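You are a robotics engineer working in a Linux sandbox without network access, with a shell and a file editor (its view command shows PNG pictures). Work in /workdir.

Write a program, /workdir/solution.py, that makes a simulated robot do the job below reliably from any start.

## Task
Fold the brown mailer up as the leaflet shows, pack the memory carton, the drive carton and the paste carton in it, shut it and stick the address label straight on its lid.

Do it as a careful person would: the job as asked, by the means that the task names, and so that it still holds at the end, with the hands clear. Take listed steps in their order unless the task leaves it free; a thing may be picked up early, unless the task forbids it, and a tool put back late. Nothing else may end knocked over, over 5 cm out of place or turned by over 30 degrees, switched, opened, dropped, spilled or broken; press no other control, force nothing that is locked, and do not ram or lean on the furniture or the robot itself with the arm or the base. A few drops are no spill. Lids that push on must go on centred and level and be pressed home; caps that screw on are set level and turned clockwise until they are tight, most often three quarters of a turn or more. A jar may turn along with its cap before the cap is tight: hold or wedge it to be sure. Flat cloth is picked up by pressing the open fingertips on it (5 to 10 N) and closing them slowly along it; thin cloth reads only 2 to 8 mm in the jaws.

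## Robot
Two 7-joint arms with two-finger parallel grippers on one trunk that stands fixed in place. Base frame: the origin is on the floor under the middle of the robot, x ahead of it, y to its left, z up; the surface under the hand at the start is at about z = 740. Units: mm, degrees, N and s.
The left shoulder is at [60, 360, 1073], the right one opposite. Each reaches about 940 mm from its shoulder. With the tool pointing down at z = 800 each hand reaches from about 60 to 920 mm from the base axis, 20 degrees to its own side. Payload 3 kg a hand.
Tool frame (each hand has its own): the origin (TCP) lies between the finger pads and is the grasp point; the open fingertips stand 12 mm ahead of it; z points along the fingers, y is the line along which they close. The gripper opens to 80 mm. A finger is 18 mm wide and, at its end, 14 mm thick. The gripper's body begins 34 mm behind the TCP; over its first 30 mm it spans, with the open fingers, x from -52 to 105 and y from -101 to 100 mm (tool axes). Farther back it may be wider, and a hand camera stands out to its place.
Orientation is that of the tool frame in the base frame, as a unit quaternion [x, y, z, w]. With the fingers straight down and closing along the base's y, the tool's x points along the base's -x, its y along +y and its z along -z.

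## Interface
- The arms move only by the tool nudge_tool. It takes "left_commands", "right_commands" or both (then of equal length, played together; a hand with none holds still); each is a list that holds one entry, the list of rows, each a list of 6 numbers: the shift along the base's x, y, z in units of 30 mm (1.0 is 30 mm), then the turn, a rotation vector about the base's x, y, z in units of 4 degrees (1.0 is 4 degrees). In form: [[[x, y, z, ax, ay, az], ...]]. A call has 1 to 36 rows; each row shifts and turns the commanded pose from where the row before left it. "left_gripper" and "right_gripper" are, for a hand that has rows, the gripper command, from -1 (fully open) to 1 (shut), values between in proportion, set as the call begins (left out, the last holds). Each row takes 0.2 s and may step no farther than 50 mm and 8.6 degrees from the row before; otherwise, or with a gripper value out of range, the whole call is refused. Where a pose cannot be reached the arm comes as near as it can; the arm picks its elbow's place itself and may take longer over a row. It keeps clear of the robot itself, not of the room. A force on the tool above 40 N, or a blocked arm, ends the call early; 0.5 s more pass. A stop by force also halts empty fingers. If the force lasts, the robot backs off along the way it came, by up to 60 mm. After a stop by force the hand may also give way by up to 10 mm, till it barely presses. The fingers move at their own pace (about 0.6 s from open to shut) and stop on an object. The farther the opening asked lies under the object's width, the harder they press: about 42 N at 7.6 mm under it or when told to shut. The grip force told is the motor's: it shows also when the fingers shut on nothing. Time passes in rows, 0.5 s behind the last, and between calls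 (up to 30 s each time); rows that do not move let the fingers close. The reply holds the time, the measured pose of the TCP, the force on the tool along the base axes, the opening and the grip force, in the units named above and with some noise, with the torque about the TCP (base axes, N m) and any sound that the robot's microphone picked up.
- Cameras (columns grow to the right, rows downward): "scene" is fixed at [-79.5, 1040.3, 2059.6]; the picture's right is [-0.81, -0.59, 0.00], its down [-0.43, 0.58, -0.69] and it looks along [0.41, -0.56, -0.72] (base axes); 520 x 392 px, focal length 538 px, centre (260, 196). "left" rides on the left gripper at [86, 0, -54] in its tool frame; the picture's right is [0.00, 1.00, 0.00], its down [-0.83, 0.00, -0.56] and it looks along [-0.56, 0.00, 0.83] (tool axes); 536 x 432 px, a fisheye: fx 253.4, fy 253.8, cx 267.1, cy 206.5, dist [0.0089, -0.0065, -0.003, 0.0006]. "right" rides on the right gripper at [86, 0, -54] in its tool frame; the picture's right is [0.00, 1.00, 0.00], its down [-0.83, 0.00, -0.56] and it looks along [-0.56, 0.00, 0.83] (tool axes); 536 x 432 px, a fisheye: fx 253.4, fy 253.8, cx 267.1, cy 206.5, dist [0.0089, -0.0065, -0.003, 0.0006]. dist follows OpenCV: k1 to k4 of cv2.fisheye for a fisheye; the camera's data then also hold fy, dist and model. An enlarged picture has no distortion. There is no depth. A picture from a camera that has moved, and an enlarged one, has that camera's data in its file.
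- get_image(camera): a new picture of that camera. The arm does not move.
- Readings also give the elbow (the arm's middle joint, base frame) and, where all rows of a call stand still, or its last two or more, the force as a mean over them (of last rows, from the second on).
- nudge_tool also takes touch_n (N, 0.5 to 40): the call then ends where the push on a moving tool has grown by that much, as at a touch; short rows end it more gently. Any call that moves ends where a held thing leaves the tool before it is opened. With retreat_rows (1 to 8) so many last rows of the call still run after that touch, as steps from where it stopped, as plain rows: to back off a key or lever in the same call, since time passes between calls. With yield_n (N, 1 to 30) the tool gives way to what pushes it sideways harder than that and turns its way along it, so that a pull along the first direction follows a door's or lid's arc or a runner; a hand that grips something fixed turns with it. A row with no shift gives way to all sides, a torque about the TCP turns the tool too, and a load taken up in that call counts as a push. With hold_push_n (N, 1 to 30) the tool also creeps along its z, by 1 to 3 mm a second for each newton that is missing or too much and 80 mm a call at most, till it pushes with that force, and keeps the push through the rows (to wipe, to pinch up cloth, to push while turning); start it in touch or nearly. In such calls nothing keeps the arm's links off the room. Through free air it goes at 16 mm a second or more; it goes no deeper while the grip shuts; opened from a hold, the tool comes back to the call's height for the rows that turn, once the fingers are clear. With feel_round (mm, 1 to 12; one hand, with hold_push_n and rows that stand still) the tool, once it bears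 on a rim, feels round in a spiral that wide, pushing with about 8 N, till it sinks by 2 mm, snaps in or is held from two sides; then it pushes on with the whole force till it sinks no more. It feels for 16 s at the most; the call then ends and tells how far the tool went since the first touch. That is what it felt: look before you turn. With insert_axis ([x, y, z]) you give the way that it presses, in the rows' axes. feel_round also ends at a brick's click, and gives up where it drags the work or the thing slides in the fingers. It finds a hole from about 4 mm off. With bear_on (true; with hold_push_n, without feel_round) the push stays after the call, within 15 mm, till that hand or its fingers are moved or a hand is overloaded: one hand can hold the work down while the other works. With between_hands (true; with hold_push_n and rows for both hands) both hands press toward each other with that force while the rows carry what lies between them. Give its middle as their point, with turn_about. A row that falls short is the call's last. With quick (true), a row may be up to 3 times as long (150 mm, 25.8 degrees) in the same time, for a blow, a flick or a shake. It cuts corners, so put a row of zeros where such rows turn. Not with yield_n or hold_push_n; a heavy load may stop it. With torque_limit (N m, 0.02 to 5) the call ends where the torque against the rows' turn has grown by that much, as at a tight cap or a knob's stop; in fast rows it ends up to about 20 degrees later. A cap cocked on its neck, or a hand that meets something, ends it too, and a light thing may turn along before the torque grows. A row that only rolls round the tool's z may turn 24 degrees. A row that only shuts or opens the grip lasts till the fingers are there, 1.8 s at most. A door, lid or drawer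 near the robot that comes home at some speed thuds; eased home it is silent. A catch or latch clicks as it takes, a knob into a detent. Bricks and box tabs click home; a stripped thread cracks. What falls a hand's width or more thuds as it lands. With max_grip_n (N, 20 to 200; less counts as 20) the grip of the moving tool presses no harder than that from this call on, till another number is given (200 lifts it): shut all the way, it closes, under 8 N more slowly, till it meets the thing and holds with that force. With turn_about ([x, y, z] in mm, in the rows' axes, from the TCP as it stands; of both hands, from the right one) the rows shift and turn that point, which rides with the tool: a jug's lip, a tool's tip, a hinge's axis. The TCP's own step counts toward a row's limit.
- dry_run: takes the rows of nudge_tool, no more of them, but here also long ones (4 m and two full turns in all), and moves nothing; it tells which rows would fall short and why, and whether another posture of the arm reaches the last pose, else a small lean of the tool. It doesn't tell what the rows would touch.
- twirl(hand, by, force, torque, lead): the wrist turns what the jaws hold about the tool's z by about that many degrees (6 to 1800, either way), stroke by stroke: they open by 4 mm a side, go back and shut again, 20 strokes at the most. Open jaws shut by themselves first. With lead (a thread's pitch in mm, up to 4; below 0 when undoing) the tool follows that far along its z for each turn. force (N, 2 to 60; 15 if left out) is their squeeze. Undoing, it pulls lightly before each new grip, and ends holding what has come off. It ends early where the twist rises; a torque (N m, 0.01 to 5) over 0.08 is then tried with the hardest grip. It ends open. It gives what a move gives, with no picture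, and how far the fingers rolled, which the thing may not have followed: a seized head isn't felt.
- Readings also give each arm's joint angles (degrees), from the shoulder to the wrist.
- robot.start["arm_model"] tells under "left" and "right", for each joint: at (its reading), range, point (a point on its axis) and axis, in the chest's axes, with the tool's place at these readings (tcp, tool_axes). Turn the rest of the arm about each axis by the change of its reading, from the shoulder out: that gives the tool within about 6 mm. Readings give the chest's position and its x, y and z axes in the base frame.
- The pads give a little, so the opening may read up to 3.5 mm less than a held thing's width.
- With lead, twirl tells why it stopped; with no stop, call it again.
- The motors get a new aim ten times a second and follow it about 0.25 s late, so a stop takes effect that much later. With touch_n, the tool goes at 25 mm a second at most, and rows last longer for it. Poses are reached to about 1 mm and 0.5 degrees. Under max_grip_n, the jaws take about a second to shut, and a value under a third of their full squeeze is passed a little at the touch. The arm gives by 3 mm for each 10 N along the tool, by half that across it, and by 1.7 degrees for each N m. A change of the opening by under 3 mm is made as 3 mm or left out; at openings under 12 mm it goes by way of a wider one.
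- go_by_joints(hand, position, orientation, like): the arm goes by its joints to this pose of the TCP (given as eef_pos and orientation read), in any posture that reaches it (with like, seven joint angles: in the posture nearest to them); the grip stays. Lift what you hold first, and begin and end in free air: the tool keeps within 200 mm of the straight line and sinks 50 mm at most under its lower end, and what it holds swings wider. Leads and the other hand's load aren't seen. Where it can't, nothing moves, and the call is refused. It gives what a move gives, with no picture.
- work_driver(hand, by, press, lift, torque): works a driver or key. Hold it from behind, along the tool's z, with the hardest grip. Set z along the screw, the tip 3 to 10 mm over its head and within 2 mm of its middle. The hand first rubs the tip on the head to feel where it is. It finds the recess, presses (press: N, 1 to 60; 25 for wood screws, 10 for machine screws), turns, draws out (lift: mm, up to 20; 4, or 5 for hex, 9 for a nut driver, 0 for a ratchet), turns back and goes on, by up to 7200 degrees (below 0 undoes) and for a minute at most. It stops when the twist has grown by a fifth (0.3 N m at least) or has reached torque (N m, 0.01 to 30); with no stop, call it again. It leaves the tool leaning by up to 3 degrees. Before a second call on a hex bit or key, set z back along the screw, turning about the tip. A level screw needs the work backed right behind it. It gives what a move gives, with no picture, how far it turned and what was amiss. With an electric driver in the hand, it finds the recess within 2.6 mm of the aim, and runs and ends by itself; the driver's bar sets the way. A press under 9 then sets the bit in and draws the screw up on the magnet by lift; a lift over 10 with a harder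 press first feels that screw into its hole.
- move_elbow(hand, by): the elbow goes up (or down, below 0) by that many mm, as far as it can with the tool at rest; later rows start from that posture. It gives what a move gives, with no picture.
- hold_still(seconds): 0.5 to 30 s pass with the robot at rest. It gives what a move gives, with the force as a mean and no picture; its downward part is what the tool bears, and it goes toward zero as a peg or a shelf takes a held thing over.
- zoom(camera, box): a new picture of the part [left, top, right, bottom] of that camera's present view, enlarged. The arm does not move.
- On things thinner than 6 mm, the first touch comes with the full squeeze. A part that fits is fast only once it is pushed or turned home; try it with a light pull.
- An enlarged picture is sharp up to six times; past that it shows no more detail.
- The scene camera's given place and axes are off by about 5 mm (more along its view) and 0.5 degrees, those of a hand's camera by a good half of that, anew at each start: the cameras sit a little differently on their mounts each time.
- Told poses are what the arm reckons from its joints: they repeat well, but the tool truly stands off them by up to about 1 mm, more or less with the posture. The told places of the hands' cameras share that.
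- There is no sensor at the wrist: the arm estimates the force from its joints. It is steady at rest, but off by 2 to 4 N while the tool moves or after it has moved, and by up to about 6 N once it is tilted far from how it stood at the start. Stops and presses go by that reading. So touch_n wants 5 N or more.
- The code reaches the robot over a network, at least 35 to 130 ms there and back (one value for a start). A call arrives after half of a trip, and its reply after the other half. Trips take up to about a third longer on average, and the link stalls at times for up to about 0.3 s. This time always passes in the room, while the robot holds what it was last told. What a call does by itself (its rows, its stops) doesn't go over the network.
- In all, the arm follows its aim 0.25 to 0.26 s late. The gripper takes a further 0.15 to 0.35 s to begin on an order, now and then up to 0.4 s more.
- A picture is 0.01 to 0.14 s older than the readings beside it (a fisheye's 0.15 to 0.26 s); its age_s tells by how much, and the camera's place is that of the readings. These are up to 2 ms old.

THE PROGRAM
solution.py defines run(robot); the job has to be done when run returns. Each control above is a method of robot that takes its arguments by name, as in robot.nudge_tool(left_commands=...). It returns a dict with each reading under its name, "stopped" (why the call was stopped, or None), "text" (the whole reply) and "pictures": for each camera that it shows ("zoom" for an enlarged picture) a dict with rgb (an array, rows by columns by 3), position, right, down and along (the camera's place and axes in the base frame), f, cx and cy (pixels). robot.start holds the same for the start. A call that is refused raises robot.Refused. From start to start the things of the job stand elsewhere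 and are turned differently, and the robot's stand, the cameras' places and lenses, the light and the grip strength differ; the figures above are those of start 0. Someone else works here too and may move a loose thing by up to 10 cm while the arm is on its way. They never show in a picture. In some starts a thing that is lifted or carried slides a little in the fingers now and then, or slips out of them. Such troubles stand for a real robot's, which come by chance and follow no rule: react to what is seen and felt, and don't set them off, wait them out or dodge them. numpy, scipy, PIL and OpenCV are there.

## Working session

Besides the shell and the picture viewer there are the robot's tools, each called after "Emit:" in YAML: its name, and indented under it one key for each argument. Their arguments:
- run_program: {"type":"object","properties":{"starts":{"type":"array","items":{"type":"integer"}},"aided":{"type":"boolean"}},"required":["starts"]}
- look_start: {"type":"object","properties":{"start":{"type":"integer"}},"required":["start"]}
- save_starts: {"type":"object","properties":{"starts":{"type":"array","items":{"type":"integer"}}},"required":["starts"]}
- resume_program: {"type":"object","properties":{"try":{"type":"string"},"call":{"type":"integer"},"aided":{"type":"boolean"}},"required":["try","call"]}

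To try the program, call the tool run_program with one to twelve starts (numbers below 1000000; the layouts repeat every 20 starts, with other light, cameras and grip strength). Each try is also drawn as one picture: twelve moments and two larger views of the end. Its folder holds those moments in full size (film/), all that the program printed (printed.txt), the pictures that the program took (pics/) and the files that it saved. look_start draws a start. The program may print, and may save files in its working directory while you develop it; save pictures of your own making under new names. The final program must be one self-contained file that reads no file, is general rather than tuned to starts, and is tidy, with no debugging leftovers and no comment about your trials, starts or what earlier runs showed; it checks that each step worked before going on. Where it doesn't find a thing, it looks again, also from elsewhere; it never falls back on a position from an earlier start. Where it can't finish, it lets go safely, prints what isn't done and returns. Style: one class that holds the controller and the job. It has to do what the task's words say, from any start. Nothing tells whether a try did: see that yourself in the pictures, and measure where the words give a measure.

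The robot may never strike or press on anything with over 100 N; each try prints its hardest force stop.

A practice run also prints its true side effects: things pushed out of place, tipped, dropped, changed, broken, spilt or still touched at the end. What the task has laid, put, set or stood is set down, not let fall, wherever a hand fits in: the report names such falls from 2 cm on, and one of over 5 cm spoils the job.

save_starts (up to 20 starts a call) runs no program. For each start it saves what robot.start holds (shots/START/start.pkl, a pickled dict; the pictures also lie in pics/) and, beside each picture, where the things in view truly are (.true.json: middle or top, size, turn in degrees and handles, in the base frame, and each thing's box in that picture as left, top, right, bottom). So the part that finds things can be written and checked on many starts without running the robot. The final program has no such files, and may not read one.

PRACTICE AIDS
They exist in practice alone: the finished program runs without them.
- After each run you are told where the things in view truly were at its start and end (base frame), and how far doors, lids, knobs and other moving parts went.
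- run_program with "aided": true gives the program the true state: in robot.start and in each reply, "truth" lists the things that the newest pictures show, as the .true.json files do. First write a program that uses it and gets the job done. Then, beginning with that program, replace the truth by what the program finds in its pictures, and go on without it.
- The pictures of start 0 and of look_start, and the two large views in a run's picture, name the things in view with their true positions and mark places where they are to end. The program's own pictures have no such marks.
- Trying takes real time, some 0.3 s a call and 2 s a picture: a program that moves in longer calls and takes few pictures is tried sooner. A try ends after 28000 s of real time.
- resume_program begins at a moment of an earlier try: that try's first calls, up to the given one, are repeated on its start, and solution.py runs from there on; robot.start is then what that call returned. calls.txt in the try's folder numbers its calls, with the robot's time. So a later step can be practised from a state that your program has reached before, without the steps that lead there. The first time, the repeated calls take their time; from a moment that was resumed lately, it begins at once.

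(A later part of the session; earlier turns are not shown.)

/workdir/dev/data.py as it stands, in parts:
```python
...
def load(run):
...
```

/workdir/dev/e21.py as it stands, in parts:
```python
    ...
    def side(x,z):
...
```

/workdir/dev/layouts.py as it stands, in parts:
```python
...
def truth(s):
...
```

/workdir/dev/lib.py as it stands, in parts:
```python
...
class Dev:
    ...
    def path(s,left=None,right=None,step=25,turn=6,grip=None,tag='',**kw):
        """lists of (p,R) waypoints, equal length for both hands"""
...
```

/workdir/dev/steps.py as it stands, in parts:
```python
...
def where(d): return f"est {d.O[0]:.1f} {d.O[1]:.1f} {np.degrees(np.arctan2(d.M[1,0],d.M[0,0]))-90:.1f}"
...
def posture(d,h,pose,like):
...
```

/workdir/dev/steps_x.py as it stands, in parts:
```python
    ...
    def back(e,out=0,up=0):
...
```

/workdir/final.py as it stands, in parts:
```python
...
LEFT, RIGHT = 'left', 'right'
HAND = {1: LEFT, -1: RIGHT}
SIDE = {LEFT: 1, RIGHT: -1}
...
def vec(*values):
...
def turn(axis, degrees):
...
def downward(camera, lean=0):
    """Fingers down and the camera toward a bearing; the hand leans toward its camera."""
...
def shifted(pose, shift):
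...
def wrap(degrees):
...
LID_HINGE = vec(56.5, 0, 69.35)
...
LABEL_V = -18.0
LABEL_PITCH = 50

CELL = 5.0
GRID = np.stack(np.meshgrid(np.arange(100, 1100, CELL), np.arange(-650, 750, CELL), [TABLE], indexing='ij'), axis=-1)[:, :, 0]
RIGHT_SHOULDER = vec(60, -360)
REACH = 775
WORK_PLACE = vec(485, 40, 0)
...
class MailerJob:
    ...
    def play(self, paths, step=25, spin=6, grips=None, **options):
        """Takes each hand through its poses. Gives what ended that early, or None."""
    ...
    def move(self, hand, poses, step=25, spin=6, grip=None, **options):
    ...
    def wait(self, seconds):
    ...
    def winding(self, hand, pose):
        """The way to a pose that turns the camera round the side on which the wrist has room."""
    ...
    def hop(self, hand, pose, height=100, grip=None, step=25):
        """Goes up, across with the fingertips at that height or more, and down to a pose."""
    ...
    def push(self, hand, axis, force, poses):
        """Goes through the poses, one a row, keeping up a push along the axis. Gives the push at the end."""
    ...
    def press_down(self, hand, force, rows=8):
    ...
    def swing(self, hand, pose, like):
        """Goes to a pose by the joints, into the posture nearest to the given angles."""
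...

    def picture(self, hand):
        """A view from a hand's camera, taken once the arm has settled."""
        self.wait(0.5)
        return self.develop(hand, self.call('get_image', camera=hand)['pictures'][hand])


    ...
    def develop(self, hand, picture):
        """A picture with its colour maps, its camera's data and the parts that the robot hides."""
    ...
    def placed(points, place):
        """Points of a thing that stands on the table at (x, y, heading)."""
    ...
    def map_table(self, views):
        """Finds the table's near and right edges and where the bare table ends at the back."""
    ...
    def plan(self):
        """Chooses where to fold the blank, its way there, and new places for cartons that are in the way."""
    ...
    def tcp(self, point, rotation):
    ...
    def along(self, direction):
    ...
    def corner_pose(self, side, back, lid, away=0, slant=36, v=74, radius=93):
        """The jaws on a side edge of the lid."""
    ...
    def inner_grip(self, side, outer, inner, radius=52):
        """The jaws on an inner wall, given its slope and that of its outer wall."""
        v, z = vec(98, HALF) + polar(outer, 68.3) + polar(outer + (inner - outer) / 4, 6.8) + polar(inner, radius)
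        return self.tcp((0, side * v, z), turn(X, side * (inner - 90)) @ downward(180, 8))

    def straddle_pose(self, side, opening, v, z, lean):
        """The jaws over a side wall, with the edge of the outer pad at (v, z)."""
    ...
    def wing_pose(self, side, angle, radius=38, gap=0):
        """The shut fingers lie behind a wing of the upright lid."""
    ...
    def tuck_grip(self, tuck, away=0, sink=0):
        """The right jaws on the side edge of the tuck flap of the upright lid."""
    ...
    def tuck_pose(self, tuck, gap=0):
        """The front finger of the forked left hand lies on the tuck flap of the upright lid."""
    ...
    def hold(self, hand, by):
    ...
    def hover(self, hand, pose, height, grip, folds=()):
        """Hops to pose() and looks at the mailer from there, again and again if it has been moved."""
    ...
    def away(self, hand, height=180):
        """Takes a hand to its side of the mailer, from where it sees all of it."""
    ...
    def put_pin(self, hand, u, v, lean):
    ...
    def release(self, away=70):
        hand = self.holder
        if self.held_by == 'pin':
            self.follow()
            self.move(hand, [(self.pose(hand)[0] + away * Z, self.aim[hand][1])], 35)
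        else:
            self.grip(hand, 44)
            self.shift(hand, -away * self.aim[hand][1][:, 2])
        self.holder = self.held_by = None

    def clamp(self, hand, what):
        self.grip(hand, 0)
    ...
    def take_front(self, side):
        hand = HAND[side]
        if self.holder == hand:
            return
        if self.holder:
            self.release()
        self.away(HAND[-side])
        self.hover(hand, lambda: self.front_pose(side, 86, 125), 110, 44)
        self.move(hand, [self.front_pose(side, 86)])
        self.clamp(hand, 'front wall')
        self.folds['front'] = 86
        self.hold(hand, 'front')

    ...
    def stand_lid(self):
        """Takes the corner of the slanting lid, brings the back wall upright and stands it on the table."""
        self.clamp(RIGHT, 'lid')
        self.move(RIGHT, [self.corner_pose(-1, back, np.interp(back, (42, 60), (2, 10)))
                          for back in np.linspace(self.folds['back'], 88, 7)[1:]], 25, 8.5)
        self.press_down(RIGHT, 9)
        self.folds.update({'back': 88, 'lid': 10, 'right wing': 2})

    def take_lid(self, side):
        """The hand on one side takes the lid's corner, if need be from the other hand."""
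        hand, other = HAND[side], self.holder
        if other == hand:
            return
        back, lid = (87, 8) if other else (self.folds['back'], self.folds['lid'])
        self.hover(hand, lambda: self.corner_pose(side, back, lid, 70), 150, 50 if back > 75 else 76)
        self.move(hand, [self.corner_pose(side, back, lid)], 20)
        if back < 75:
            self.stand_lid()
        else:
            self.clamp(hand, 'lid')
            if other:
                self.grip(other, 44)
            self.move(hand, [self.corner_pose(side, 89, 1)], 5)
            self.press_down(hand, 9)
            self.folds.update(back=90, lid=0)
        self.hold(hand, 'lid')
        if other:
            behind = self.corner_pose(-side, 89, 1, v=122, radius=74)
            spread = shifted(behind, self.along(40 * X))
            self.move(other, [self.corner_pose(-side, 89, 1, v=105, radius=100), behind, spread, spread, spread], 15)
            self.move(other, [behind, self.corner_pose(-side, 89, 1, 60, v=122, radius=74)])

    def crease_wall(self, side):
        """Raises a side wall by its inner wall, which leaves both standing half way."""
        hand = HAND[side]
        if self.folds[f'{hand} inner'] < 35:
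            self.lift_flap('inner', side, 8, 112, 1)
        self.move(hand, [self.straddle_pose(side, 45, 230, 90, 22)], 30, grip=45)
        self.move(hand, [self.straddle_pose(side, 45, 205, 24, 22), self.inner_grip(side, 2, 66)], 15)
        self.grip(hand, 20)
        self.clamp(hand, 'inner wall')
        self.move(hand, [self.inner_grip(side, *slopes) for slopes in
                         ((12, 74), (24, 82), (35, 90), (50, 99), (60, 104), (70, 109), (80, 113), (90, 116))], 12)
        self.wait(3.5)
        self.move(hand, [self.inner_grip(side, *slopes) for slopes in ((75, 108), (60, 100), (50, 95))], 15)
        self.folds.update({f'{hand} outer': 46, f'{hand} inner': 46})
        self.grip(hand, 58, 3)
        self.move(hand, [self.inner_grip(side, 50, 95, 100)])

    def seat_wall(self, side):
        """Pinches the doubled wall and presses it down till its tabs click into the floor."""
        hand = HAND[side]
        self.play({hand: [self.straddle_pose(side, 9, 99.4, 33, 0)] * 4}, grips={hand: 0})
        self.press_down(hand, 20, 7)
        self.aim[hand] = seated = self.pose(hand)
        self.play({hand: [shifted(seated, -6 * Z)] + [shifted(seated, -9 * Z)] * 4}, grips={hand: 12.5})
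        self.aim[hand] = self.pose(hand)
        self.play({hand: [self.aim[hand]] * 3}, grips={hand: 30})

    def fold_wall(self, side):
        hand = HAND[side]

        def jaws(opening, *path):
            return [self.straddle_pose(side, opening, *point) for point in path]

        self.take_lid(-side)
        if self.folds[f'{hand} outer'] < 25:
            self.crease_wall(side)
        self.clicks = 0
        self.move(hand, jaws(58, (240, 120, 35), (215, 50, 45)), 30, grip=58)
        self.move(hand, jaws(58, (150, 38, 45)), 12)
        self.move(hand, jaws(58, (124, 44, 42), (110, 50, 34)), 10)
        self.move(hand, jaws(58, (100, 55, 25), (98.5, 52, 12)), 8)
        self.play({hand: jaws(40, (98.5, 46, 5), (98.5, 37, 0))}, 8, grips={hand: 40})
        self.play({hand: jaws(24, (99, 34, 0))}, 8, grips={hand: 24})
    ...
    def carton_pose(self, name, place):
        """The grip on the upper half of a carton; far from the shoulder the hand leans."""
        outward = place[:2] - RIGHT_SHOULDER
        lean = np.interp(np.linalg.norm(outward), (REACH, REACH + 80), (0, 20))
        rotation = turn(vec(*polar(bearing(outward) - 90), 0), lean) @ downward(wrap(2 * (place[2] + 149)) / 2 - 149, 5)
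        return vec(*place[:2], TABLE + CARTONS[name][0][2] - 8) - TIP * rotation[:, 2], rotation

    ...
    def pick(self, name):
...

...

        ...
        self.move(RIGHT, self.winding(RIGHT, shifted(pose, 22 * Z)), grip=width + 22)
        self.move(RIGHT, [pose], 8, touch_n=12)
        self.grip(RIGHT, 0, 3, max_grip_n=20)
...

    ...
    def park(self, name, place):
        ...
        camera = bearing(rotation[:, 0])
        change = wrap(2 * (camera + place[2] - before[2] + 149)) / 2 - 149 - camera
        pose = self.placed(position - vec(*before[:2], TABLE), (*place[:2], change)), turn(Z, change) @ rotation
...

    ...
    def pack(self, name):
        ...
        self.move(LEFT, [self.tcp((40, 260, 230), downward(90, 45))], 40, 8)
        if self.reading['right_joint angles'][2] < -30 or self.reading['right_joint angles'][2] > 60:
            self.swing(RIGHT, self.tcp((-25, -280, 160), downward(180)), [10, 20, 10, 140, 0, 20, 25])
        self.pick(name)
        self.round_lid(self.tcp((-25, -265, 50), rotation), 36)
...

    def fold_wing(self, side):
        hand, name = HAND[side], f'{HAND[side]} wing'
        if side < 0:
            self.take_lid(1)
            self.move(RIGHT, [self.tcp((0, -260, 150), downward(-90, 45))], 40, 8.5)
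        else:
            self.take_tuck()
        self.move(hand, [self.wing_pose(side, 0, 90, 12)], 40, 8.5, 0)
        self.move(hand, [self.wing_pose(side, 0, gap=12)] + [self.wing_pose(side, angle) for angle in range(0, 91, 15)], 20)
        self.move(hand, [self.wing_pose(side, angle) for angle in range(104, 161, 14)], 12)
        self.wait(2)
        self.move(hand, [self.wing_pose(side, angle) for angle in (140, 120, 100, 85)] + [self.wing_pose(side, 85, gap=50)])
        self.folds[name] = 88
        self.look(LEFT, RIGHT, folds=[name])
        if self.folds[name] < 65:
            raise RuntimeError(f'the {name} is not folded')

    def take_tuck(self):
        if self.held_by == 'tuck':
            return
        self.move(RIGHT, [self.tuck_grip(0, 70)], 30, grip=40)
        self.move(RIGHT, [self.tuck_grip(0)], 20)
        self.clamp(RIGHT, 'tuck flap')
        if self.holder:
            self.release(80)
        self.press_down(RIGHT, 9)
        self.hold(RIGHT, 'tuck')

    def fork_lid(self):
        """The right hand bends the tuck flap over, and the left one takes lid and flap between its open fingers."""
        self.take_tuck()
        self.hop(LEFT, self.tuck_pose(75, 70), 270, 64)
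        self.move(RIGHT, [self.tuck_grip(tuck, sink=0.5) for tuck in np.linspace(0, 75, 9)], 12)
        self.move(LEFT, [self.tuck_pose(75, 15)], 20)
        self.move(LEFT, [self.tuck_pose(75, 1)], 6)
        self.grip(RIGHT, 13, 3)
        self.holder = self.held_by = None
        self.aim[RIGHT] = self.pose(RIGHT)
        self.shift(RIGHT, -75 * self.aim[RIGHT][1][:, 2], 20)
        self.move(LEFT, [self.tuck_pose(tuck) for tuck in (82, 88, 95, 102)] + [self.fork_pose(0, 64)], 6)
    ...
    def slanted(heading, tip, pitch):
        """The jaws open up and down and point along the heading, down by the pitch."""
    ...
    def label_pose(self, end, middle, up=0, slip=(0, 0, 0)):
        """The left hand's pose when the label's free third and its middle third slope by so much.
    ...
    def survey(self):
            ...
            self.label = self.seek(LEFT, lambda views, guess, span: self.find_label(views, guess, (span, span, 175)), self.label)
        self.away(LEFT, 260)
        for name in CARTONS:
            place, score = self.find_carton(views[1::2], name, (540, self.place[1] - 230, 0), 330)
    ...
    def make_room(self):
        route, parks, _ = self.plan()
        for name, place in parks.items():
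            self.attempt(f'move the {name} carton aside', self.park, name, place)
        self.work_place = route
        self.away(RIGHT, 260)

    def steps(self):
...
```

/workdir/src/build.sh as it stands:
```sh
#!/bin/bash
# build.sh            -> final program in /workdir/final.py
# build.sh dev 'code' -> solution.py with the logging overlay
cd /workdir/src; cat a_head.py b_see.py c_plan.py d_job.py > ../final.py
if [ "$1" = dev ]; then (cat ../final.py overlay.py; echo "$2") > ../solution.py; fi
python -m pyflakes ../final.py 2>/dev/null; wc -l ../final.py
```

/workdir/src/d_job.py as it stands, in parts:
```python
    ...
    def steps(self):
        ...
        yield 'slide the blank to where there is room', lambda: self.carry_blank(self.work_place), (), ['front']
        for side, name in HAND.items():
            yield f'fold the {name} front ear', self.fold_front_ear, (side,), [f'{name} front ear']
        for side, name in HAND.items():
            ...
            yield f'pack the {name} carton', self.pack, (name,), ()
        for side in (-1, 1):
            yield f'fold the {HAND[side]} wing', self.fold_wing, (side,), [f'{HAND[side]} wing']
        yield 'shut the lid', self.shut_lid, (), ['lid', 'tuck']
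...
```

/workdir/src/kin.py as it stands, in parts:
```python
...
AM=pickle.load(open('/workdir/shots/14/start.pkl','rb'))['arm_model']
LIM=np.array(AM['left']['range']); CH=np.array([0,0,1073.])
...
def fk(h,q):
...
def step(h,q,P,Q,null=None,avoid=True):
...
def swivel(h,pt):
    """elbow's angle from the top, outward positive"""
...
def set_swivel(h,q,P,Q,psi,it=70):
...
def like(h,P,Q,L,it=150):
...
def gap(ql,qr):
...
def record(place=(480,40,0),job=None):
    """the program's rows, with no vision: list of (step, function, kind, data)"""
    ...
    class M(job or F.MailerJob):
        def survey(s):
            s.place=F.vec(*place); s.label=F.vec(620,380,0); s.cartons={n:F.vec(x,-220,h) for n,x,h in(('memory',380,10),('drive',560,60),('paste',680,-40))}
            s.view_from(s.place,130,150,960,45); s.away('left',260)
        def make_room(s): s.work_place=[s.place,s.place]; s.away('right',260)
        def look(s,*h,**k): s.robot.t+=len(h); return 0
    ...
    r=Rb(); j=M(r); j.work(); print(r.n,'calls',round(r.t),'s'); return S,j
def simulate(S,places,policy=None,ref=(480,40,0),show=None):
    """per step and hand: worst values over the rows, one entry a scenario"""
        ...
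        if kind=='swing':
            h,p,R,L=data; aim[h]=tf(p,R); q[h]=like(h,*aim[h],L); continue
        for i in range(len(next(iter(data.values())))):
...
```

```bash
cd /workdir; cp -r src /tmp/src_v1; cat > /tmp/a.py <<'E'
import sys; sys.path.insert(0,'/workdir/src')
from kin import *
import final as F
for h,s in (('left',1),('right',-1)):
    P=np.array([[480,s*380,1050.]]); Q=F.downward(s*90)[None]
    for psi in (10,20,30,45,60,70,80):
        q=set_swivel(h,like(h,P,Q,[-60,47,80,135,-58,60,-34]),P,Q,psi); print(h,psi,q[0],fk(h,q)[3][0,3])
E
python3 /tmp/a.py; python3 - <<'E'
import sys; sys.path.insert(0,'/workdir/dev')
import layouts
for s in range(20):
    T=layouts.truth(s); l=T['address label']; print(s,[round(x) for x in l['centre'][:2]],round(l['yaw']+90),end=' | ')
E
```

```text
left 10 [-158.2   22.5  156.6  143.6  -10.4   57.6  -84.5] [  24.9  409.4 1393.9]
left 20 [-139.5   27.3  139.2  143.   -20.3   59.9  -76.5] [  26.9  459.2 1382.4]
left 30 [-126.6   34.   128.   142.2  -29.4   63.6  -69.2] [  31.9  506.7 1363.5]
left 45 [-114.    45.7  119.   140.8  -41.4   71.2  -59.8] [  45.3  570.4 1322.4]
left 60 [-105.4   58.3  115.2  139.4  -51.3   80.6  -52.1] [  65.6  621.4 1268.8]
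left 70 [-100.6   67.   114.4  138.5  -57.    87.6  -47.8] [  82.6  646.7 1227.9]
left 80 [-96.2  75.7 114.6 137.7 -62.2  95.1 -44.2] [ 102.2  664.1 1184.4]
right 10 [-158.2   22.5  156.6  143.6  -10.4   57.7  -84.4] [  24.9 -409.3 1394. ]
right 20 [-139.5   27.3  139.2  143.   -20.3   59.9  -76.5] [  26.9 -459.2 1382.4]
right 30 [-126.6   34.   128.   142.2  -29.4   63.6  -69.2] [  32.  -506.7 1363.5]
right 45 [-114.    45.7  119.   140.8  -41.4   71.2  -59.8] [  45.3 -570.4 1322.4]
right 60 [-105.4   58.3  115.2  139.4  -51.3   80.6  -52.1] [  65.6 -621.4 1268.8]
right 70 [-100.6   67.   114.4  138.5  -57.    87.7  -47.8] [  82.6 -646.7 1227.9]
right 80 [-96.2  75.7 114.6 137.7 -62.2  95.1 -44.2] [ 102.2 -664.1 1184.4]
0 [608, 363] -12 | 1 [647, 338] -15 | 2 [668, 284] -30 | 3 [485, 377] -28 | 4 [687, 331] -7 | 5 [501, 359] 15 | 6 [718, 268] -29 | 7 [766, 372] -17 | 8 [511, 262] 3 | 9 [578, 374] 35 | 10 [618, 322] 34 | 11 [685, 341] -29 | 12 [652, 345] -5 | 13 [672, 257] -32 | 14 [600, 312] 18 | 15 [633, 307] 21 | 16 [669, 344] 37 | 17 [676, 228] -36 | 18 [629, 455] -20 | 19 [757, 285] 18 | 
```

```bash
cd /workdir; python3 - <<'E'
import re
def sub(f,a,b,n=1):
    s=open(f).read(); assert s.count(a)>=1,(f,a); assert n==0 or s.count(a)==n,(f,a,s.count(a)); open(f,'w').write(s.replace(a,b))
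A,D='src/a_head.py','src/d_job.py'
sub(A,"""LABEL_PITCH = 50
""","""LABEL_PITCH = 50
# The lean of a resting hand and its arm's joint angles: the elbow out for work from above, and up for work
# from the side. Both keep the forearm well off the line of the fingers.
FROM_ABOVE = 0, [-88, 63, 100, 130, -58, 82, -46]
FROM_SIDE = 50, [-20, 12, 20, 135, 50, 55, -120]
""")
sub(A,"""    def picture(self, hand):""","""    def rest(self, hand, posture=FROM_ABOVE):
        \"\"\"Takes a hand high up on its own side, and its arm into a known posture.\"\"\"
        lean, angles = posture
        pose = vec(540, SIDE[hand] * 360, 1050), downward(SIDE[hand] * 90, lean)
        if self.aim[hand][0][2] < 1000:
            self.play({hand: [shifted(self.aim[hand], Z * (1030 - self.aim[hand][0][2]))]}, 48)
        try:
            self.swing(hand, pose, angles)
        except RuntimeError:
            self.play({hand: self.winding(hand, pose)}, 48, 8.5)
            self.swing(hand, pose, angles)

    def picture(self, hand):""")
sub(D,"""            self.release()
        self.put_pin(LEFT, 0, 200, 5)
        self.hover(RIGHT,""","""            self.release()
        self.put_pin(LEFT, 0, 200, 5)
        self.rest(RIGHT, FROM_SIDE)
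        self.hover(RIGHT,""")
sub(D,"""                          for back in np.linspace(self.folds['back'], 88, 7)[1:]], 25, 8.5)
        self.press_down(RIGHT, 9)
        self.folds.update({'back': 88, 'lid': 10, 'right wing': 2})""","""                          for back in np.linspace(self.folds['back'], 88, 7)[1:]] + [self.corner_pose(-1, 89, 3)], 25, 8.5)
        self.press_down(RIGHT, 9)
        self.folds.update({'back': 89, 'lid': 3, 'right wing': 2})""")
sub(D,"""        back, lid = (87, 8) if other else (self.folds['back'], self.folds['lid'])
""","""        back, lid = (89, 2) if other else (self.folds['back'], self.folds['lid'])
        self.rest(hand, FROM_SIDE)
""")
sub(D,"""            self.move(other, [behind, self.corner_pose(-side, 89, 1, 60, v=122, radius=74)])
""","""            self.move(other, [behind, self.corner_pose(-side, 89, 1, 60, v=122, radius=74)])
            self.rest(other)
""")
sub(D,"return self.tcp((0, side * v, z), turn(X, side * (inner - 90))","return self.tcp((-6, side * v, z), turn(X, side * (inner - 90))")
sub(D,"""        self.move(hand, [self.inner_grip(side, *slopes) for slopes in
""","""        self.folds.update({f'{hand} outer': 46, f'{hand} inner': 46})
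        self.move(hand, [self.inner_grip(side, *slopes) for slopes in
""")
sub(D,"""((75, 108), (60, 100), (50, 95))], 15)
        self.folds.update({f'{hand} outer': 46, f'{hand} inner': 46})
""","""((75, 108), (60, 100), (50, 95))], 15)
""")
s=open(D).read()
a,b=s.index("    def seat_wall"),s.index("    def fold_wall")
s=s[:a]+'''    def seat_wall(self, side):
        """Pinches the doubled wall, presses its top flat with the palm and brings its tabs to the slots."""
        hand, pose = HAND[side], self.straddle_pose(side, 9, 99.4, 33, 0)
        self.play({hand: [pose] * 4}, grips={hand: 0})
        self.play({hand: [pose] * 3}, grips={hand: 12.5})
        self.push(hand, -Z, 27, [pose] * 9)
        if self.clicks < 2:
            self.play({hand: [self.aim[hand]] * 3}, grips={hand: 9})
        self.aim[hand] = self.pose(hand)
        self.play({hand: [self.aim[hand]] * 3}, grips={hand: 30})

'''+s[b:]
a,b=s.index("    def fold_wing"),s.index("    def fork_lid")
s=s[:a]+'''    def fold_wing(self, side):
        """One hand holds the upright lid by the top of its tuck flap, near the wing that the other one folds."""
        hand, other, name = HAND[side], HAND[-side], f'{HAND[side]} wing'

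        def top(height):
            return self.tcp(LID_HINGE + (0, side * 35, height), downward(-side * 90))

        if self.holder:
            self.release()
        self.rest(other)
        self.rest(hand, FROM_SIDE)
        self.hover(other, lambda: top(225), 280, 60)
        self.move(other, [top(160)], 20)
        self.clamp(other, 'tuck flap')
        self.hold(other, 'tuck')
        self.move(hand, [self.wing_pose(side, 0, 150, 12), self.wing_pose(side, 0, 90, 12)], 45, 8.5, 0)
        self.move(hand, [self.wing_pose(side, 0, gap=12)] + [self.wing_pose(side, angle) for angle in range(0, 91, 15)], 20)
        self.move(hand, [self.wing_pose(side, angle) for angle in range(104, 161, 14)], 12)
        self.wait(2)
        self.move(hand, [self.wing_pose(side, angle) for angle in (140, 120, 100, 85)] + [self.wing_pose(side, 85, gap=50)])
        self.folds[name] = 88
        self.move(hand, [self.wing_pose(side, 85, gap=90)], 40)
        self.release()
        self.look(LEFT, RIGHT, folds=[name])
        if self.folds[name] < 65:
            raise RuntimeError(f'the {name} is not folded')

'''+s[b:]
open(D,'w').write(s)
sub(D,"""        self.take_tuck()
        self.hop(LEFT, self.tuck_pose(75, 70), 270, 64)
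""","""        self.hop(LEFT, self.tuck_pose(75, 70), 270, 64)
        self.move(RIGHT, [self.tuck_grip(0, 70)], 30, grip=40)
        self.move(RIGHT, [self.tuck_grip(0)], 20)
        self.clamp(RIGHT, 'tuck flap')
        self.press_down(RIGHT, 6)
""")
sub(D,"""        self.holder = self.held_by = None
        self.aim[RIGHT] = self.pose(RIGHT)
""","""        self.aim[RIGHT] = self.pose(RIGHT)
""")
sub(D,"""        if self.reading['right_joint angles'][2] < -30 or self.reading['right_joint angles'][2] > 60:
            self.swing(RIGHT, self.tcp((-25, -280, 160), downward(180)), [10, 20, 10, 140, 0, 20, 25])
""","""        self.rest(RIGHT)
""")
sub(D,"wrap(2 * (place[2] + 149)) / 2 - 149","wrap(2 * (place[2] + 110)) / 2 - 110")
sub(D,"before[2] + 149)) / 2 - 149","before[2] + 110)) / 2 - 110")
sub(D,"touch_n=12","touch_n=20")
sub(D,"""        self.away(LEFT, 260)
""","""        self.rest(LEFT)
""")
sub(D,"""        self.away(RIGHT, 260)
""","""        self.rest(RIGHT)
""")
sub(D,"""        for name, place in parks.items():
""","""        for name, place in parks.items():
            self.rest(RIGHT)
""")
sub(D,"""        self.take_lid(-side)
        if self.folds[f'{hand} outer'] < 25:""","""        self.take_lid(-side)
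        if self.folds[f'{hand} outer'] < 25:""")
E
sed -i "s/s.view_from(s.place,130,150,960,45); s.away('left',260)/s.view_from(s.place,130,150,960,45); s.rest('left')/; s/s.work_place=\[s.place,s.place\]; s.away('right',260)/s.work_place=[s.place,s.place]; s.rest('right')/" src/kin.py
sed -i "s/h,p,R,L=data; aim\[h\]=tf(p,R);/h,p,R,L=data; aim[h]=(np.tile(p,(N,1)),np.tile(R,(N,1,1))) if fn.endswith('rest\/swing') else tf(p,R); L=(likes or {}).get(k,L);/; s/def simulate(S,places,policy=None,/def simulate(S,places,policy=None,likes=None,/" src/kin.py
src/build.sh; cat > /tmp/a.py <<'E'
import sys; sys.path.insert(0,'/workdir/src')
from kin import *
import final as F
h,s='left',1
for lean,L,ps in ((0,[-60,47,80,135,-58,60,-34],(30,45,60,70,80)),(50,[-20,12,20,135,50,55,-120],(-20,-10,0,10,20,30))):
    P=np.array([[540,s*360,1050.]]); Q=F.downward(s*90,lean)[None]
    for psi in ps:
        q=set_swivel(h,like(h,P,Q,L),P,Q,psi); print(lean,psi,np.round(q[0]).astype(int).tolist())
E
python3 /tmp/a.py
```

```text
1469 ../final.py
0 30 [-106, 29, 112, 132, -30, 64, -67]
0 45 [-98, 43, 108, 130, -43, 71, -58]
0 60 [-92, 56, 107, 129, -53, 81, -51]
0 70 [-88, 65, 108, 128, -59, 88, -47]
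0 80 [-85, 74, 110, 127, -65, 95, -44]
50 -20 [-106, -19, 83, 127, 61, 91, -137]
50 -10 [-99, -10, 80, 128, 55, 84, -133]
50 0 [-17, -2, 0, 129, 49, 78, -129]
50 10 [-116, 10, 102, 130, 41, 72, -123]
50 20 [-110, 19, 98, 131, 33, 66, -117]
50 30 [-108, 29, 97, 132, 24, 62, -110]
```

```bash
cd /workdir; cat >> src/kin.py <<'E'
def segments(S,places,choose=None,ref=(480,40,0)):
    """worst values per stretch of a hand between its swings; choose(k,hand,q,aim,fn) may change the posture after a swing"""
    places=np.array(places,float); N=len(places); Rz=Rot.from_euler('z',places[:,2:]-ref[2],degrees=True).as_matrix()
    tf=lambda p,R:(Rz@(p-(ref[0],ref[1],0))+np.c_[places[:,:2],np.zeros(N)],Rz@R)
    q={h:np.tile(AM[h]['at'],(N,1)).astype(float) for h in('left','right')}; out={}; cur={}
    for k,(st,fn,kind,data,folds,grips) in enumerate(S):
        if kind=='swing':
            h,p,R,L=data; aim=(np.tile(p,(N,1)),np.tile(R,(N,1,1))) if fn.endswith('rest/swing') else tf(p,R)
            q[h]=like(h,*aim,L,60)
            if choose: q[h]=choose(k,h,q[h],aim,fn,L)
            cur[h]=(k,'side' if R[2,2]>-.9 else 'above'); continue
        for i in range(len(next(iter(data.values())))):
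            for h in data:
                aim=tf(*data[h][i]); q0=q[h]
                for _ in range(3): q[h],e=step(h,q[h],*aim)
                mg=np.minimum(q[h]-LIM[:,0],LIM[:,1]-q[h]); o=out.setdefault((h,cur.get(h),st),{})
                for key,v in (('rate',abs(q[h]-q0).max(1)),('lim',-mg.min(1)),('err',e)):
                    if key=='lim': o['which']=np.where(v>o.get(key,-999),mg.argmin(1)+1,o.get('which',0)); o['where']=np.where(v>o.get(key,-999),fn,o.get('where',''))
                    if not(key!='lim' and i==0 and k and S[k-1][2]=='swing'): o[key]=np.maximum(o.get(key,-999),v)
            if i%2==0 or i==len(data[h])-1:
                g=gap(q['left'],q['right'])
                for h in data: o=out[h,cur.get(h),st]; o['gap']=np.minimum(o.get('gap',999),g)
    return out
E
cat > /tmp/c.py <<'E'
import sys; sys.path.insert(0,'/workdir/src')
from kin import *
S,j=record()
W=[(x,y,h) for x in(420,470,530) for y in(-50,40,140) for h in(-10,0,15)]; PA=[40,55,68,80]; PSd=[-25,-10,10,25]
places=W*4
def choose(k,h,q,aim,fn,L):
    if not fn.endswith('rest/swing'): return q
    return set_swivel(h,q,*aim,np.repeat(PA if L[4]<0 else PSd,len(W)),40)
out=segments(S,places,choose)
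for (h,seg,st),o in out.items():
    if seg is None: continue
    s=f'{h[0]} {seg[1][:1]} {st[-15:]:15}'
    for i in range(4):
        sl=slice(i*len(W),(i+1)*len(W)); b=o['lim'][sl]>-4
        s+='|'+(f"{b.sum():2d}j{np.bincount(o['which'][sl][b].astype(int)).argmax()}" if b.any() else ' -  ')+f" r{(o['rate'][sl]>25).sum():<2d} e{(o['err'][sl]>4).sum():<2d} g{(o['gap'][sl]<15).sum():<2d}".replace('r0','  ').replace('e0','  ').replace('g0','  ')
    if any(c.isdigit() for c in s): print(s)
E
python3 /tmp/c.py
```

```text
The mailer is folded, packed, shut and labelled.
389 calls 726 s
l a  the front wall| -   r4  e3     | -              | -              | -              
r a  the front wall| -   r12 e6     | -   r3  e1     | -              | -              
r a e there is room| -   r2  e1     | -   r2  e1     | -              | -              
l a  left front ear| 9j4 r8  e7  g1 | 6j4 r3  e4     | 6j4     e2     | 6j4     e2     
r a right front ear| 5j4 r8  e3  g2 | 3j4 r7  e4     | 2j4 r1         | 2j4            
l a right front ear| 1j6 r6  e3     | -   r2  e1     | -              | -              
l a e left back ear| 2j4 r13 e9  g3 | 1j4 r4  e4     | 1j4 r1         | 1j4            
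r a e left back ear| -       e1     | 1j6 r1  e3     | -              | -              
r a  right back ear| -   r5  e5  g2 | 1j6 r5  e6     | -   r2  e2     | -              
l a  right back ear| 1j6 r4  e5     | -   r3  e2     | -   r1         | -              
l a e the back wall| 1j6 r6  e5     | 1j4 r5  e3     | -   r2  e2     | -           g2 
r a e the back wall| -   r9  e12    | 1j6 r7  e10    | -   r5  e4     | -   r1  e1     
r s e the back wall| 4j1 r3  e4     | 5j2 r7  e8     | 4j1 r7  e8     |10j2 r3  e11 g2 
l a d the left wall| 7j6 r15 e12 g4 | 8j6 r15 e9  g2 | 7j6 r10 e7  g3 | 7j4 r6  e6  g2 
l a  the right wall| 5j6     e5     | 7j6     e7     | 4j6     e4     | 2j6     e2  g1 
l s  the right wall| -              | -   r4  e7     | 1j1 r5  e7     | -   r2  e3  g2 
r s  the right wall| 1j6 r1  e2     | 2j1 r2  e3     | -       e1     | 2j2     e6  g2 
r a  the right wall| 6j6 r4  e11 g1 | 4j6 r10 e9     | 4j4 r2  e3     | 3j7     e1     
l s e memory carton| -              | -       e1     | 2j4     e3     | 2j4 r1  e5     
r a e memory carton| 6j6     e6     | 3j6     e3     | 2j6     e2     | -              
r a e memory carton|13j3 r15 e14 g2 | 9j4 r9  e6  g1 | 5j4 r1  e4     | 5j4     e3     
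l s he drive carton| -              | -              | 2j4            | 2j4            
r a he drive carton| 2j1 r9  e4     | 2j4 r6  e4     | 1j4 r1         | 1j4            
r a he drive carton| 2j4 r9  e5     | 1j4 r2  e2     | 1j4            | 1j4            
l s he paste carton| -              | -              | 2j4            | 2j4            
r a he paste carton| 2j4 r10 e9     | 1j4 r3  e2     | 1j4            | 1j4            
r a he paste carton| 2j4 r7  e7     | 1j4     e1     | 1j4     e1     | 1j4     e1     
l s  the right wing| -              | -       e1     | 1j4     e1     | 1j4            
r a  the right wing| 1j4 r2  e7     | 1j4            | 1j4            | 1j4            
l a  the right wing| -   r1  e4     | -   r1         | -              | -              
r s  the right wing| 1j1 r20 e19 g1 | 1j1 r19 e24    | -   r17 e24    | -   r17 e15    
r a d the left wing| -   r1  e2  g3 | -              | -              | -              
l s d the left wing| 1j1 r19 e18 g4 | -   r20 e25    | 1j2 r23 e24    | -   r17 e13    
l s shut the lid   | 2j4 r3  e6  g27| 3j4 r4  e7  g27| 4j4 r5  e9  g27| 4j4 r7  e10 g27
r a shut the lid   |21j2     e11 g25|21j2     e11 g26|22j2     e11 g27|22j2     e11 g27
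l s ck the label on| 2j1     e2     | 1j2     e1     | 3j1     e3     | 2j2     e2     
l s ck the label on|23j5 r1  e17    |23j5 r1  e17    |23j5 r1  e17    |23j5 r1  e17    
r a ck the label on| 8j4 r8  e11 g9 |10j4 r8  e11 g8 |11j4 r7  e11 g9 |12j4 r9  e12 g9 
l s ck the label on| 9j4     e7  g5 | 9j4     e7  g5 | 9j4     e7  g5 | 9j4     e7  g6 
```

```bash
cd /workdir; python3 - <<'E'
def sub(f,a,b,n=1):
    s=open(f).read(); assert s.count(a)>=1,(f,a); assert n==0 or s.count(a)==n,(f,a,s.count(a)); open(f,'w').write(s.replace(a,b))
A,D='src/a_head.py','src/d_job.py'
sub(D,"for side in (-1, 1):\n            yield f'fold the {HAND[side]} wing', self.fold_wing, (side,), [f'{HAND[side]} wing']","for side, name in HAND.items():\n            yield f'fold the {name} wing', self.fold_wing, (side,), [f'{name} wing']")
sub(A,"[-88, 63, 100, 130, -58, 82, -46]","[-85, 74, 110, 127, -65, 95, -44]")
sub(D,"""            self.move(other, [behind, self.corner_pose(-side, 89, 1, 60, v=122, radius=74)])
            self.rest(other)
""","""            self.move(other, [behind, self.corner_pose(-side, 89, 1, 60, v=122, radius=74)])
""")
sub(D,"""        self.take_lid(-side)
        if self.folds[f'{hand} outer'] < 25:""","""        self.take_lid(-side)
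        self.rest(hand)
        if self.folds[f'{hand} outer'] < 25:""")
sub(D,"""        if self.holder:
            self.release()
        self.rest(other)
        self.rest(hand, FROM_SIDE)
""","""        self.rest(other)
        self.rest(hand, FROM_SIDE)
""")
E
src/build.sh; cat > /tmp/t.py <<'E'
import sys; sys.path.insert(0,'/workdir/src')
from kin import *
S,j=record()
def trace(h,step,place,psi,L=None):
    place=np.array([place],float); ref=(480,40,0); Rz=Rot.from_euler('z',place[:,2:]-ref[2],degrees=True).as_matrix()
    tf=lambda p,R:(Rz@(p-(ref[0],ref[1],0))+np.c_[place[:,:2],[0]],Rz@R); q=None; print('--',h,step,place[0],psi,L)
    for st,fn,kind,data,_,_ in S:
        if not any(x in st for x in step.split('|')): continue
        if kind=='swing' and data[0]==h:
            aim=(data[1][None],data[2][None]) if fn.endswith('rest/swing') else tf(*data[1:3]); q=like(h,*aim,L or data[3],60)
            if psi is not None and fn.endswith('rest/swing'): q=set_swivel(h,q,*aim,psi,40)
            last=q[0].copy(); print('  swing',*np.round(q[0]).astype(int))
        elif kind=='rows' and h in data and q is not None:
            r=0
            for p in data[h]:
                q0=q
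                for _ in range(3): q,e=step_(h,q,*tf(*p))
                r=max(r,abs(q-q0).max())
            if abs(q[0]-last).max()>28 or r>20: last=q[0].copy(); print('  ',fn[-20:],*np.round(q[0]).astype(int),'s',round(swivel(h,fk(h,q)[3])[0]),'r',round(r))
step_=step
exec(sys.argv[1])
E
python3 /tmp/t.py "
trace('right','right wing|shut',(480,40,0),25); trace('right','right wing|shut',(480,40,0),-40,[74,30,-97,127,70,95,-140]); trace('right','back wall',(480,40,0),-40,[74,30,-97,127,70,95,-140]);trace('right','back wall',(480,40,0),10)"
```

```text
1467 ../final.py
The mailer is folded, packed, shut and labelled.
389 calls 725 s
-- right right wing|shut [480.  40.   0.] 25 None
  swing -109 24 98 131 29 64 -114
   fold_wing -60 60 66 130 42 34 -134 s 54 r 10
   shut_lid/fork_lid -63 99 77 150 11 -13 -194 s 98 r 7
   shut_lid/fork_lid -79 45 82 150 37 27 -124 s 44 r 8
-- right right wing|shut [480.  40.   0.] -40 [74, 30, -97, 127, 70, 95, -140]
  swing 69 37 -98 126 72 107 -142
   fold_wing 55 44 -54 127 107 103 -150 s -35 r 7
   shut_lid/fork_lid 99 54 -73 148 152 108 -208 s -52 r 8
   shut_lid/fork_lid 87 67 -87 146 112 120 -143 s -67 r 7
-- right back wall [480.  40.   0.] -40 [74, 30, -97, 127, 70, 95, -140]
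  swing 69 37 -98 126 72 107 -142
   hover/hop 73 66 -70 102 95 79 -28 s -59 r 12
   raise_back 73 69 -64 133 143 133 -145 s -61 r 10
   raise_back 73 59 -61 126 140 95 -93 s -50 r 5
   raise_back 53 76 -65 81 115 120 -84 s -63 r 8
   raise_back/stand_lid 97 67 -83 133 123 100 -127 s -66 r 8
-- right back wall [480.  40.   0.] 10 None
  swing -116 10 102 130 41 72 -123
   hover/hop -117 -51 126 102 81 65 -28 s -39 r 12
   raise_back -125 -47 132 130 118 115 -160 s -34 r 12
   raise_back -124 -43 136 124 127 82 -104 s -29 r 6
   raise_back -136 -64 133 80 96 107 -87 s -41 r 8
   raise_back/stand_lid -95 -34 115 130 103 72 -136 s -31 r 9
```

```bash
cd /workdir; cat > /tmp/l.py <<'E'
import sys; sys.path.insert(0,'/workdir/src')
from kin import *
import final as F, layouts
j=F.MailerJob.__new__(F.MailerJob)
def run(h,paths,L):
    P=lambda i:(np.array([p[i][0] for p in paths]),np.array([p[i][1] for p in paths]))
    q=like(h,*P(0),L,60); q0=q.copy(); mg=np.full(len(q),99.); rate=np.zeros(len(q)); er=np.zeros(len(q))
    for i in range(1,len(paths[0])):
        (a,A),(b,B)=P(i-1),P(i); w=Rot.from_matrix(B@A.transpose(0,2,1)).as_rotvec()
        for t in np.linspace(0,1,7)[1:]:
            qq=q
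            for _ in range(3): q,e=step(h,q,a+t*(b-a),Rot.from_rotvec(w*t).as_matrix()@A)
            mg=np.minimum(mg,np.minimum(q-LIM[:,0],LIM[:,1]-q).min(1)); rate=np.maximum(rate,abs(q-qq).max(1)); er=np.maximum(er,e)
    return q0,q,mg,rate,er
labels=[(*layouts.truth(s)['address label']['centre'][:2],layouts.truth(s)['address label']['yaw']+90) for s in range(20)]
for flip in (0,180):
    fl=lambda p:(p[0],p[1]@F.turn(F.Z,flip))
    paths=[[fl(j.slanted(l[2],j.placed(F.vec(f-42.5,0,75+u),l),40)) for f,u in((-50,130),(-25,12),(17.5,12),(34,70),(10,140))] for l in labels]
    for L in ([-80,80,110,135,-110,70,-70+flip],[-80,60,110,135,-110,60,-80+flip],[-80,80,110,135,-110,70,-70-flip],[70,60,-100,135,110,70,-110-flip+360*(flip>0)]):
        q0,q,mg,rate,er=run('left',paths,L); print('take',flip,L,'mg',np.round(mg).astype(int),'rate',round(rate.max()),'e',round(er.max()),np.round(np.median(q0,0)))
    W=[(x,y,h) for x in(420,470,530) for y in(-50,40,140) for h in(-10,0,15)]; paths=[]
    for w in W:
        j.place=F.vec(*w); paths.append([fl(p) for p in (j.label_pose(50,50,110),j.label_pose(55,53,25),j.label_pose(55,53,0),j.label_pose(0,0),F.shifted(j.label_pose(0,0),j.along(F.vec(-51,0,17))),F.shifted(j.label_pose(0,0),j.along(F.vec(-51,200,77))))])
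    for L in ([-60,80,100,150,-130,70,-70+flip],[-60,60,100,150,-130,60,-80+flip],[-60,80,100,150,-130,70,-70-flip],[45,19,-8,140,-110,22,-120+flip]):
        q0,q,mg,rate,er=run('left',paths,L); print('lay',flip,L,'mg',np.round(mg).astype(int),'rate',round(rate.max()),'e',round(er.max()),np.round(np.median(q0,0)))
E
python3 /tmp/l.py | tr -s ' '
```

```text
take 0 [-80, 80, 110, 135, -110, 70, -70] mg [ 4 5 7 1 7 0 7 7 1 15 24 8 5 7 16 22 33 7 7 28] rate 12 e 42 [ -82. 42. 88. 140. -162. 9. -155.]
take 0 [-80, 60, 110, 135, -110, 60, -80] mg [ 4 5 7 1 7 0 7 7 2 16 25 8 5 7 17 23 34 7 7 30] rate 18 e 32 [ -83. 38. 87. 140. -162. 9. -152.]
take 0 [-80, 80, 110, 135, -110, 70, -70] mg [ 4 5 7 1 7 0 7 7 1 15 24 8 5 7 16 22 33 7 7 28] rate 12 e 42 [ -82. 42. 88. 140. -162. 9. -155.]
take 0 [70, 60, -100, 135, 110, 70, -110] mg [15 18 28 0 11 1 28 27 2 7 8 31 8 28 6 7 8 29 24 8] rate 12 e 19 [ 95. 39. -89. 143. 136. 25. -24.]
lay 0 [-60, 80, 100, 150, -130, 70, -70] mg [ 4 3 9 0 0 0 0 0 0 11 8 12 5 0 0 3 0 0 20 16 18 15 9 7 13 7 0] rate 23 e 243 [ -44. 63. 100. 141. -105. 82. -165.]
lay 0 [-60, 60, 100, 150, -130, 60, -80] mg [ 4 3 9 0 0 0 0 0 0 12 9 13 6 0 0 5 0 0 21 17 18 16 10 7 14 8 0] rate 22 e 243 [ -47. 53. 100. 141. -100. 72. -163.]
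lay 0 [-60, 80, 100, 150, -130, 70, -70] mg [ 4 3 9 0 0 0 0 0 0 11 8 12 5 0 0 3 0 0 20 16 18 15 9 7 13 7 0] rate 23 e 243 [ -44. 63. 100. 141. -105. 82. -165.]
lay 0 [45, 19, -8, 140, -110, 22, -120] mg [10 6 7 5 0 0 2 0 0 19 13 12 15 6 0 0 6 0 29 22 19 9 17 10 0 11 4] rate 20 e 256 [ 48. -4. -7. 142. -70. 28. -167.]
take 180 [-80, 80, 110, 135, -110, 70, 110] mg [ 4 5 7 6 7 0 7 7 1 15 24 8 5 7 16 22 33 7 7 28] rate 12 e 42 [ -82. 42. 88. 140. -162. 9. 25.]
take 180 [-80, 60, 110, 135, -110, 60, 100] mg [ 4 5 7 6 7 0 7 7 2 16 25 8 5 7 17 23 34 7 7 30] rate 18 e 32 [ -83. 38. 87. 140. -162. 9. 28.]
take 180 [-80, 80, 110, 135, -110, 70, -250] mg [ 9 9 9 1 10 0 9 9 0 0 0 9 10 9 0 0 0 9 9 0] rate 27 e 661 [ -98. 99. 85. 149. -117. 49. -80.]
take 180 [70, 60, -100, 135, 110, 70, 70] mg [0 2 0 0 0 0 0 0 0 0 0 0 0 0 0 0 0 0 0 0] rate 26 e 356 [ 90. 19. -81. 140. 143. 15. 119.]
lay 180 [-60, 80, 100, 150, -130, 70, 110] mg [ 4 3 9 0 0 0 0 0 0 11 8 12 5 0 0 3 0 0 20 16 18 15 9 7 13 7 0] rate 23 e 243 [ -44. 63. 100. 141. -105. 82. 15.]
lay 180 [-60, 60, 100, 150, -130, 60, 100] mg [ 4 3 9 0 0 0 0 0 0 12 9 13 6 0 0 5 0 0 21 17 18 16 10 7 14 8 0] rate 22 e 243 [ -47. 53. 100. 141. -100. 72. 17.]
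lay 180 [-60, 80, 100, 150, -130, 70, -250] mg [0 0 0 0 0 0 0 0 0 0 0 0 0 0 0 0 0 0 0 0 0 0 0 0 0 0 0] rate 32 e 798 [ -45. 58. 100. 141. -102. 78. -209.]
lay 180 [45, 19, -8, 140, -110, 22, 60] mg [10 6 7 5 0 0 2 0 0 19 13 12 15 6 0 0 6 0 29 22 19 9 17 10 0 11 4] rate 20 e 256 [ 48. -4. -7. 142. -70. 28. 13.]
```

```bash
cd /workdir; cat > src/worlds.py <<'E'
"""survey results for the 20 layouts, from the truth and the start pictures"""
import sys; sys.path[:0]=['/workdir','/workdir/dev']
import final as F, numpy as np, pickle, layouts
def make(s):
    class Rb: start=pickle.load(open(f'/workdir/shots/{s}/start.pkl','rb'))
    j=F.MailerJob(Rb); T=layouts.truth(s); m=T['brown mailer']; l=T['address label']
    j.place=F.vec(*m['centre'][:2],F.wrap(m['yaw']+90)); j.label=F.vec(*l['centre'][:2],F.wrap(l['yaw']+90))
    j.cartons={n:F.vec(*T[n+' carton']['centre'][:2],T[n+' carton']['yaw']) for n in F.CARTONS}
    j.map_table([j.develop(h,Rb.start['pictures'][h]) for h in F.SIDE])
    return {k:getattr(j,k) for k in('place','label','cartons','near_edge','right_edge','back')}
if __name__=='__main__':
    W={s:make(s) for s in range(20)}
    import glob
    for f in glob.glob('/workdir/runs/07[3-9]_start*/state0[012]*.pkl'):
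        n,st=pickle.load(open(f,'rb')); s=int(f.split('start')[1].split('/')[0])%20
        if st.get('back') is not None and st['work_place'] is None:
            print(s,round(W[s]['near_edge']),round(st['near_edge']),round(W[s]['right_edge']),round(st['right_edge']),np.interp([-100,50,200],*W[s]['back'][:,1::-1].T),np.interp([-100,50,200],*st['back'][:,1::-1].T))
            W[s]={k:st[k] for k in W[s]}
    pickle.dump(W,open('/workdir/src/worlds.pkl','wb'))
E
python3 src/worlds.py; cat > /tmp/p.py <<'E'
import sys; sys.path[:0]=['/workdir','/workdir/dev']
import final as F, numpy as np, pickle
np.set_printoptions(precision=0,suppress=True)
W=pickle.load(open('/workdir/src/worlds.pkl','rb'))
for s in map(int,sys.argv[1:]) if sys.argv[1:] else W:
    j=F.MailerJob.__new__(F.MailerJob); j.__dict__.update(W[s])
    try: r,p,c=j.plan(); print(s,j.place,'->',r[-1],f'{c:.1f}',len(p),round(j.near_edge),round(j.right_edge),np.interp([-100,50,200],*j.back[:,1::-1].T))
    except RuntimeError as e: print(s,e)
E
python3 /tmp/p.py
```

```text
4 360 359 -312 -308 [ 835.  815. 1070.] [840. 815. 815.]
13 457 457 -357 -359 [805. 780. 765.] [805. 800. 780.]
3 285 261 -310 -309 [700. 680. 625.] [725. 735. 745.]
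8 260 260 -405 -410 [750. 630. 985.] [760.  760.  892.5]
7 406 412 -259 -259 [840. 830. 830.] [845. 830. 830.]
18 304 261 -212 -210 [705.  710.  747.5] [690. 695. 685.]
0 397 312 -258 -258 [905. 795. 760.] [885. 795. 765.]
19 422 358 -358 -359 [847.5 865.  805. ] [845.  865.  912.5]
0 [460. 103.   4.] -> [470.  20.   0.] 3.2 2 312 -258 [885. 795. 765.]
1 [388. 141.  -3.] -> [420.  90.  10.] 4.8 1 312 -263 [750. 750. 755.]
2 [508.  29. -12.] -> [470.  10.  -5.] 0.4 0 363 -358 [805. 805. 780.]
3 [384.  80. -30.] -> [420.  10.  10.] 6.2 2 261 -309 [725. 735. 745.]
4 [517. 129.  -4.] -> [480.  40.  -0.] 1.5 1 359 -308 [840. 815. 815.]
5 [457.   1.  23.] -> [440.  30.  20.] 3.1 0 263 -310 [790. 750. 750.]
6 [476. -10.  22.] -> [460.  50.   0.] 0.4 0 357 -362 [815. 770. 790.]
7 [536. 128.   3.] -> [510. 140.   5.] 2.9 1 412 -259 [845. 830. 830.]
8 [ 343. -109.   -1.] -> [450. -60.  20.] 7.0 2 260 -410 [760. 760. 892.]
9 [430. 127.  28.] -> [430.  70.   5.] 6.6 3 325 -261 [740. 740. 740.]
10 [411.  53.  18.] -> [430.  30.  10.] 2.3 0 311 -313 [750. 740. 740.]
11 [428.  93.  10.] -> [490.  40.   0.] 0.0 0 337 -309 [ 785.  800. 1035.]
12 [427. 105.   1.] -> [420. 100.   0.] 3.0 0 325 -262 [825. 760. 720.]
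13 there is no room to fold the mailer
14 [451.  35.   8.] -> [470.  -0.   5.] 11.6 1 381 -313 [845. 835. 835.]
15 [480.  71.  -2.] -> [440.  50.  15.] 2.3 0 315 -306 [775. 775. 785.]
16 [463.  51.  11.] -> [490.  50.   5.] 0.1 0 385 -258 [920. 835. 850.]
17 [495. -38.  12.] -> [440. -20.  10.] 2.0 0 313 -413 [ 820.  830. 1050.]
18 [388. 241.   2.] -> [410. 150. -10.] 10.7 3 261 -210 [690. 695. 685.]
19 [566.  58. -14.] -> [490.  70.   5.] 0.2 0 358 -359 [845. 865. 912.]
```

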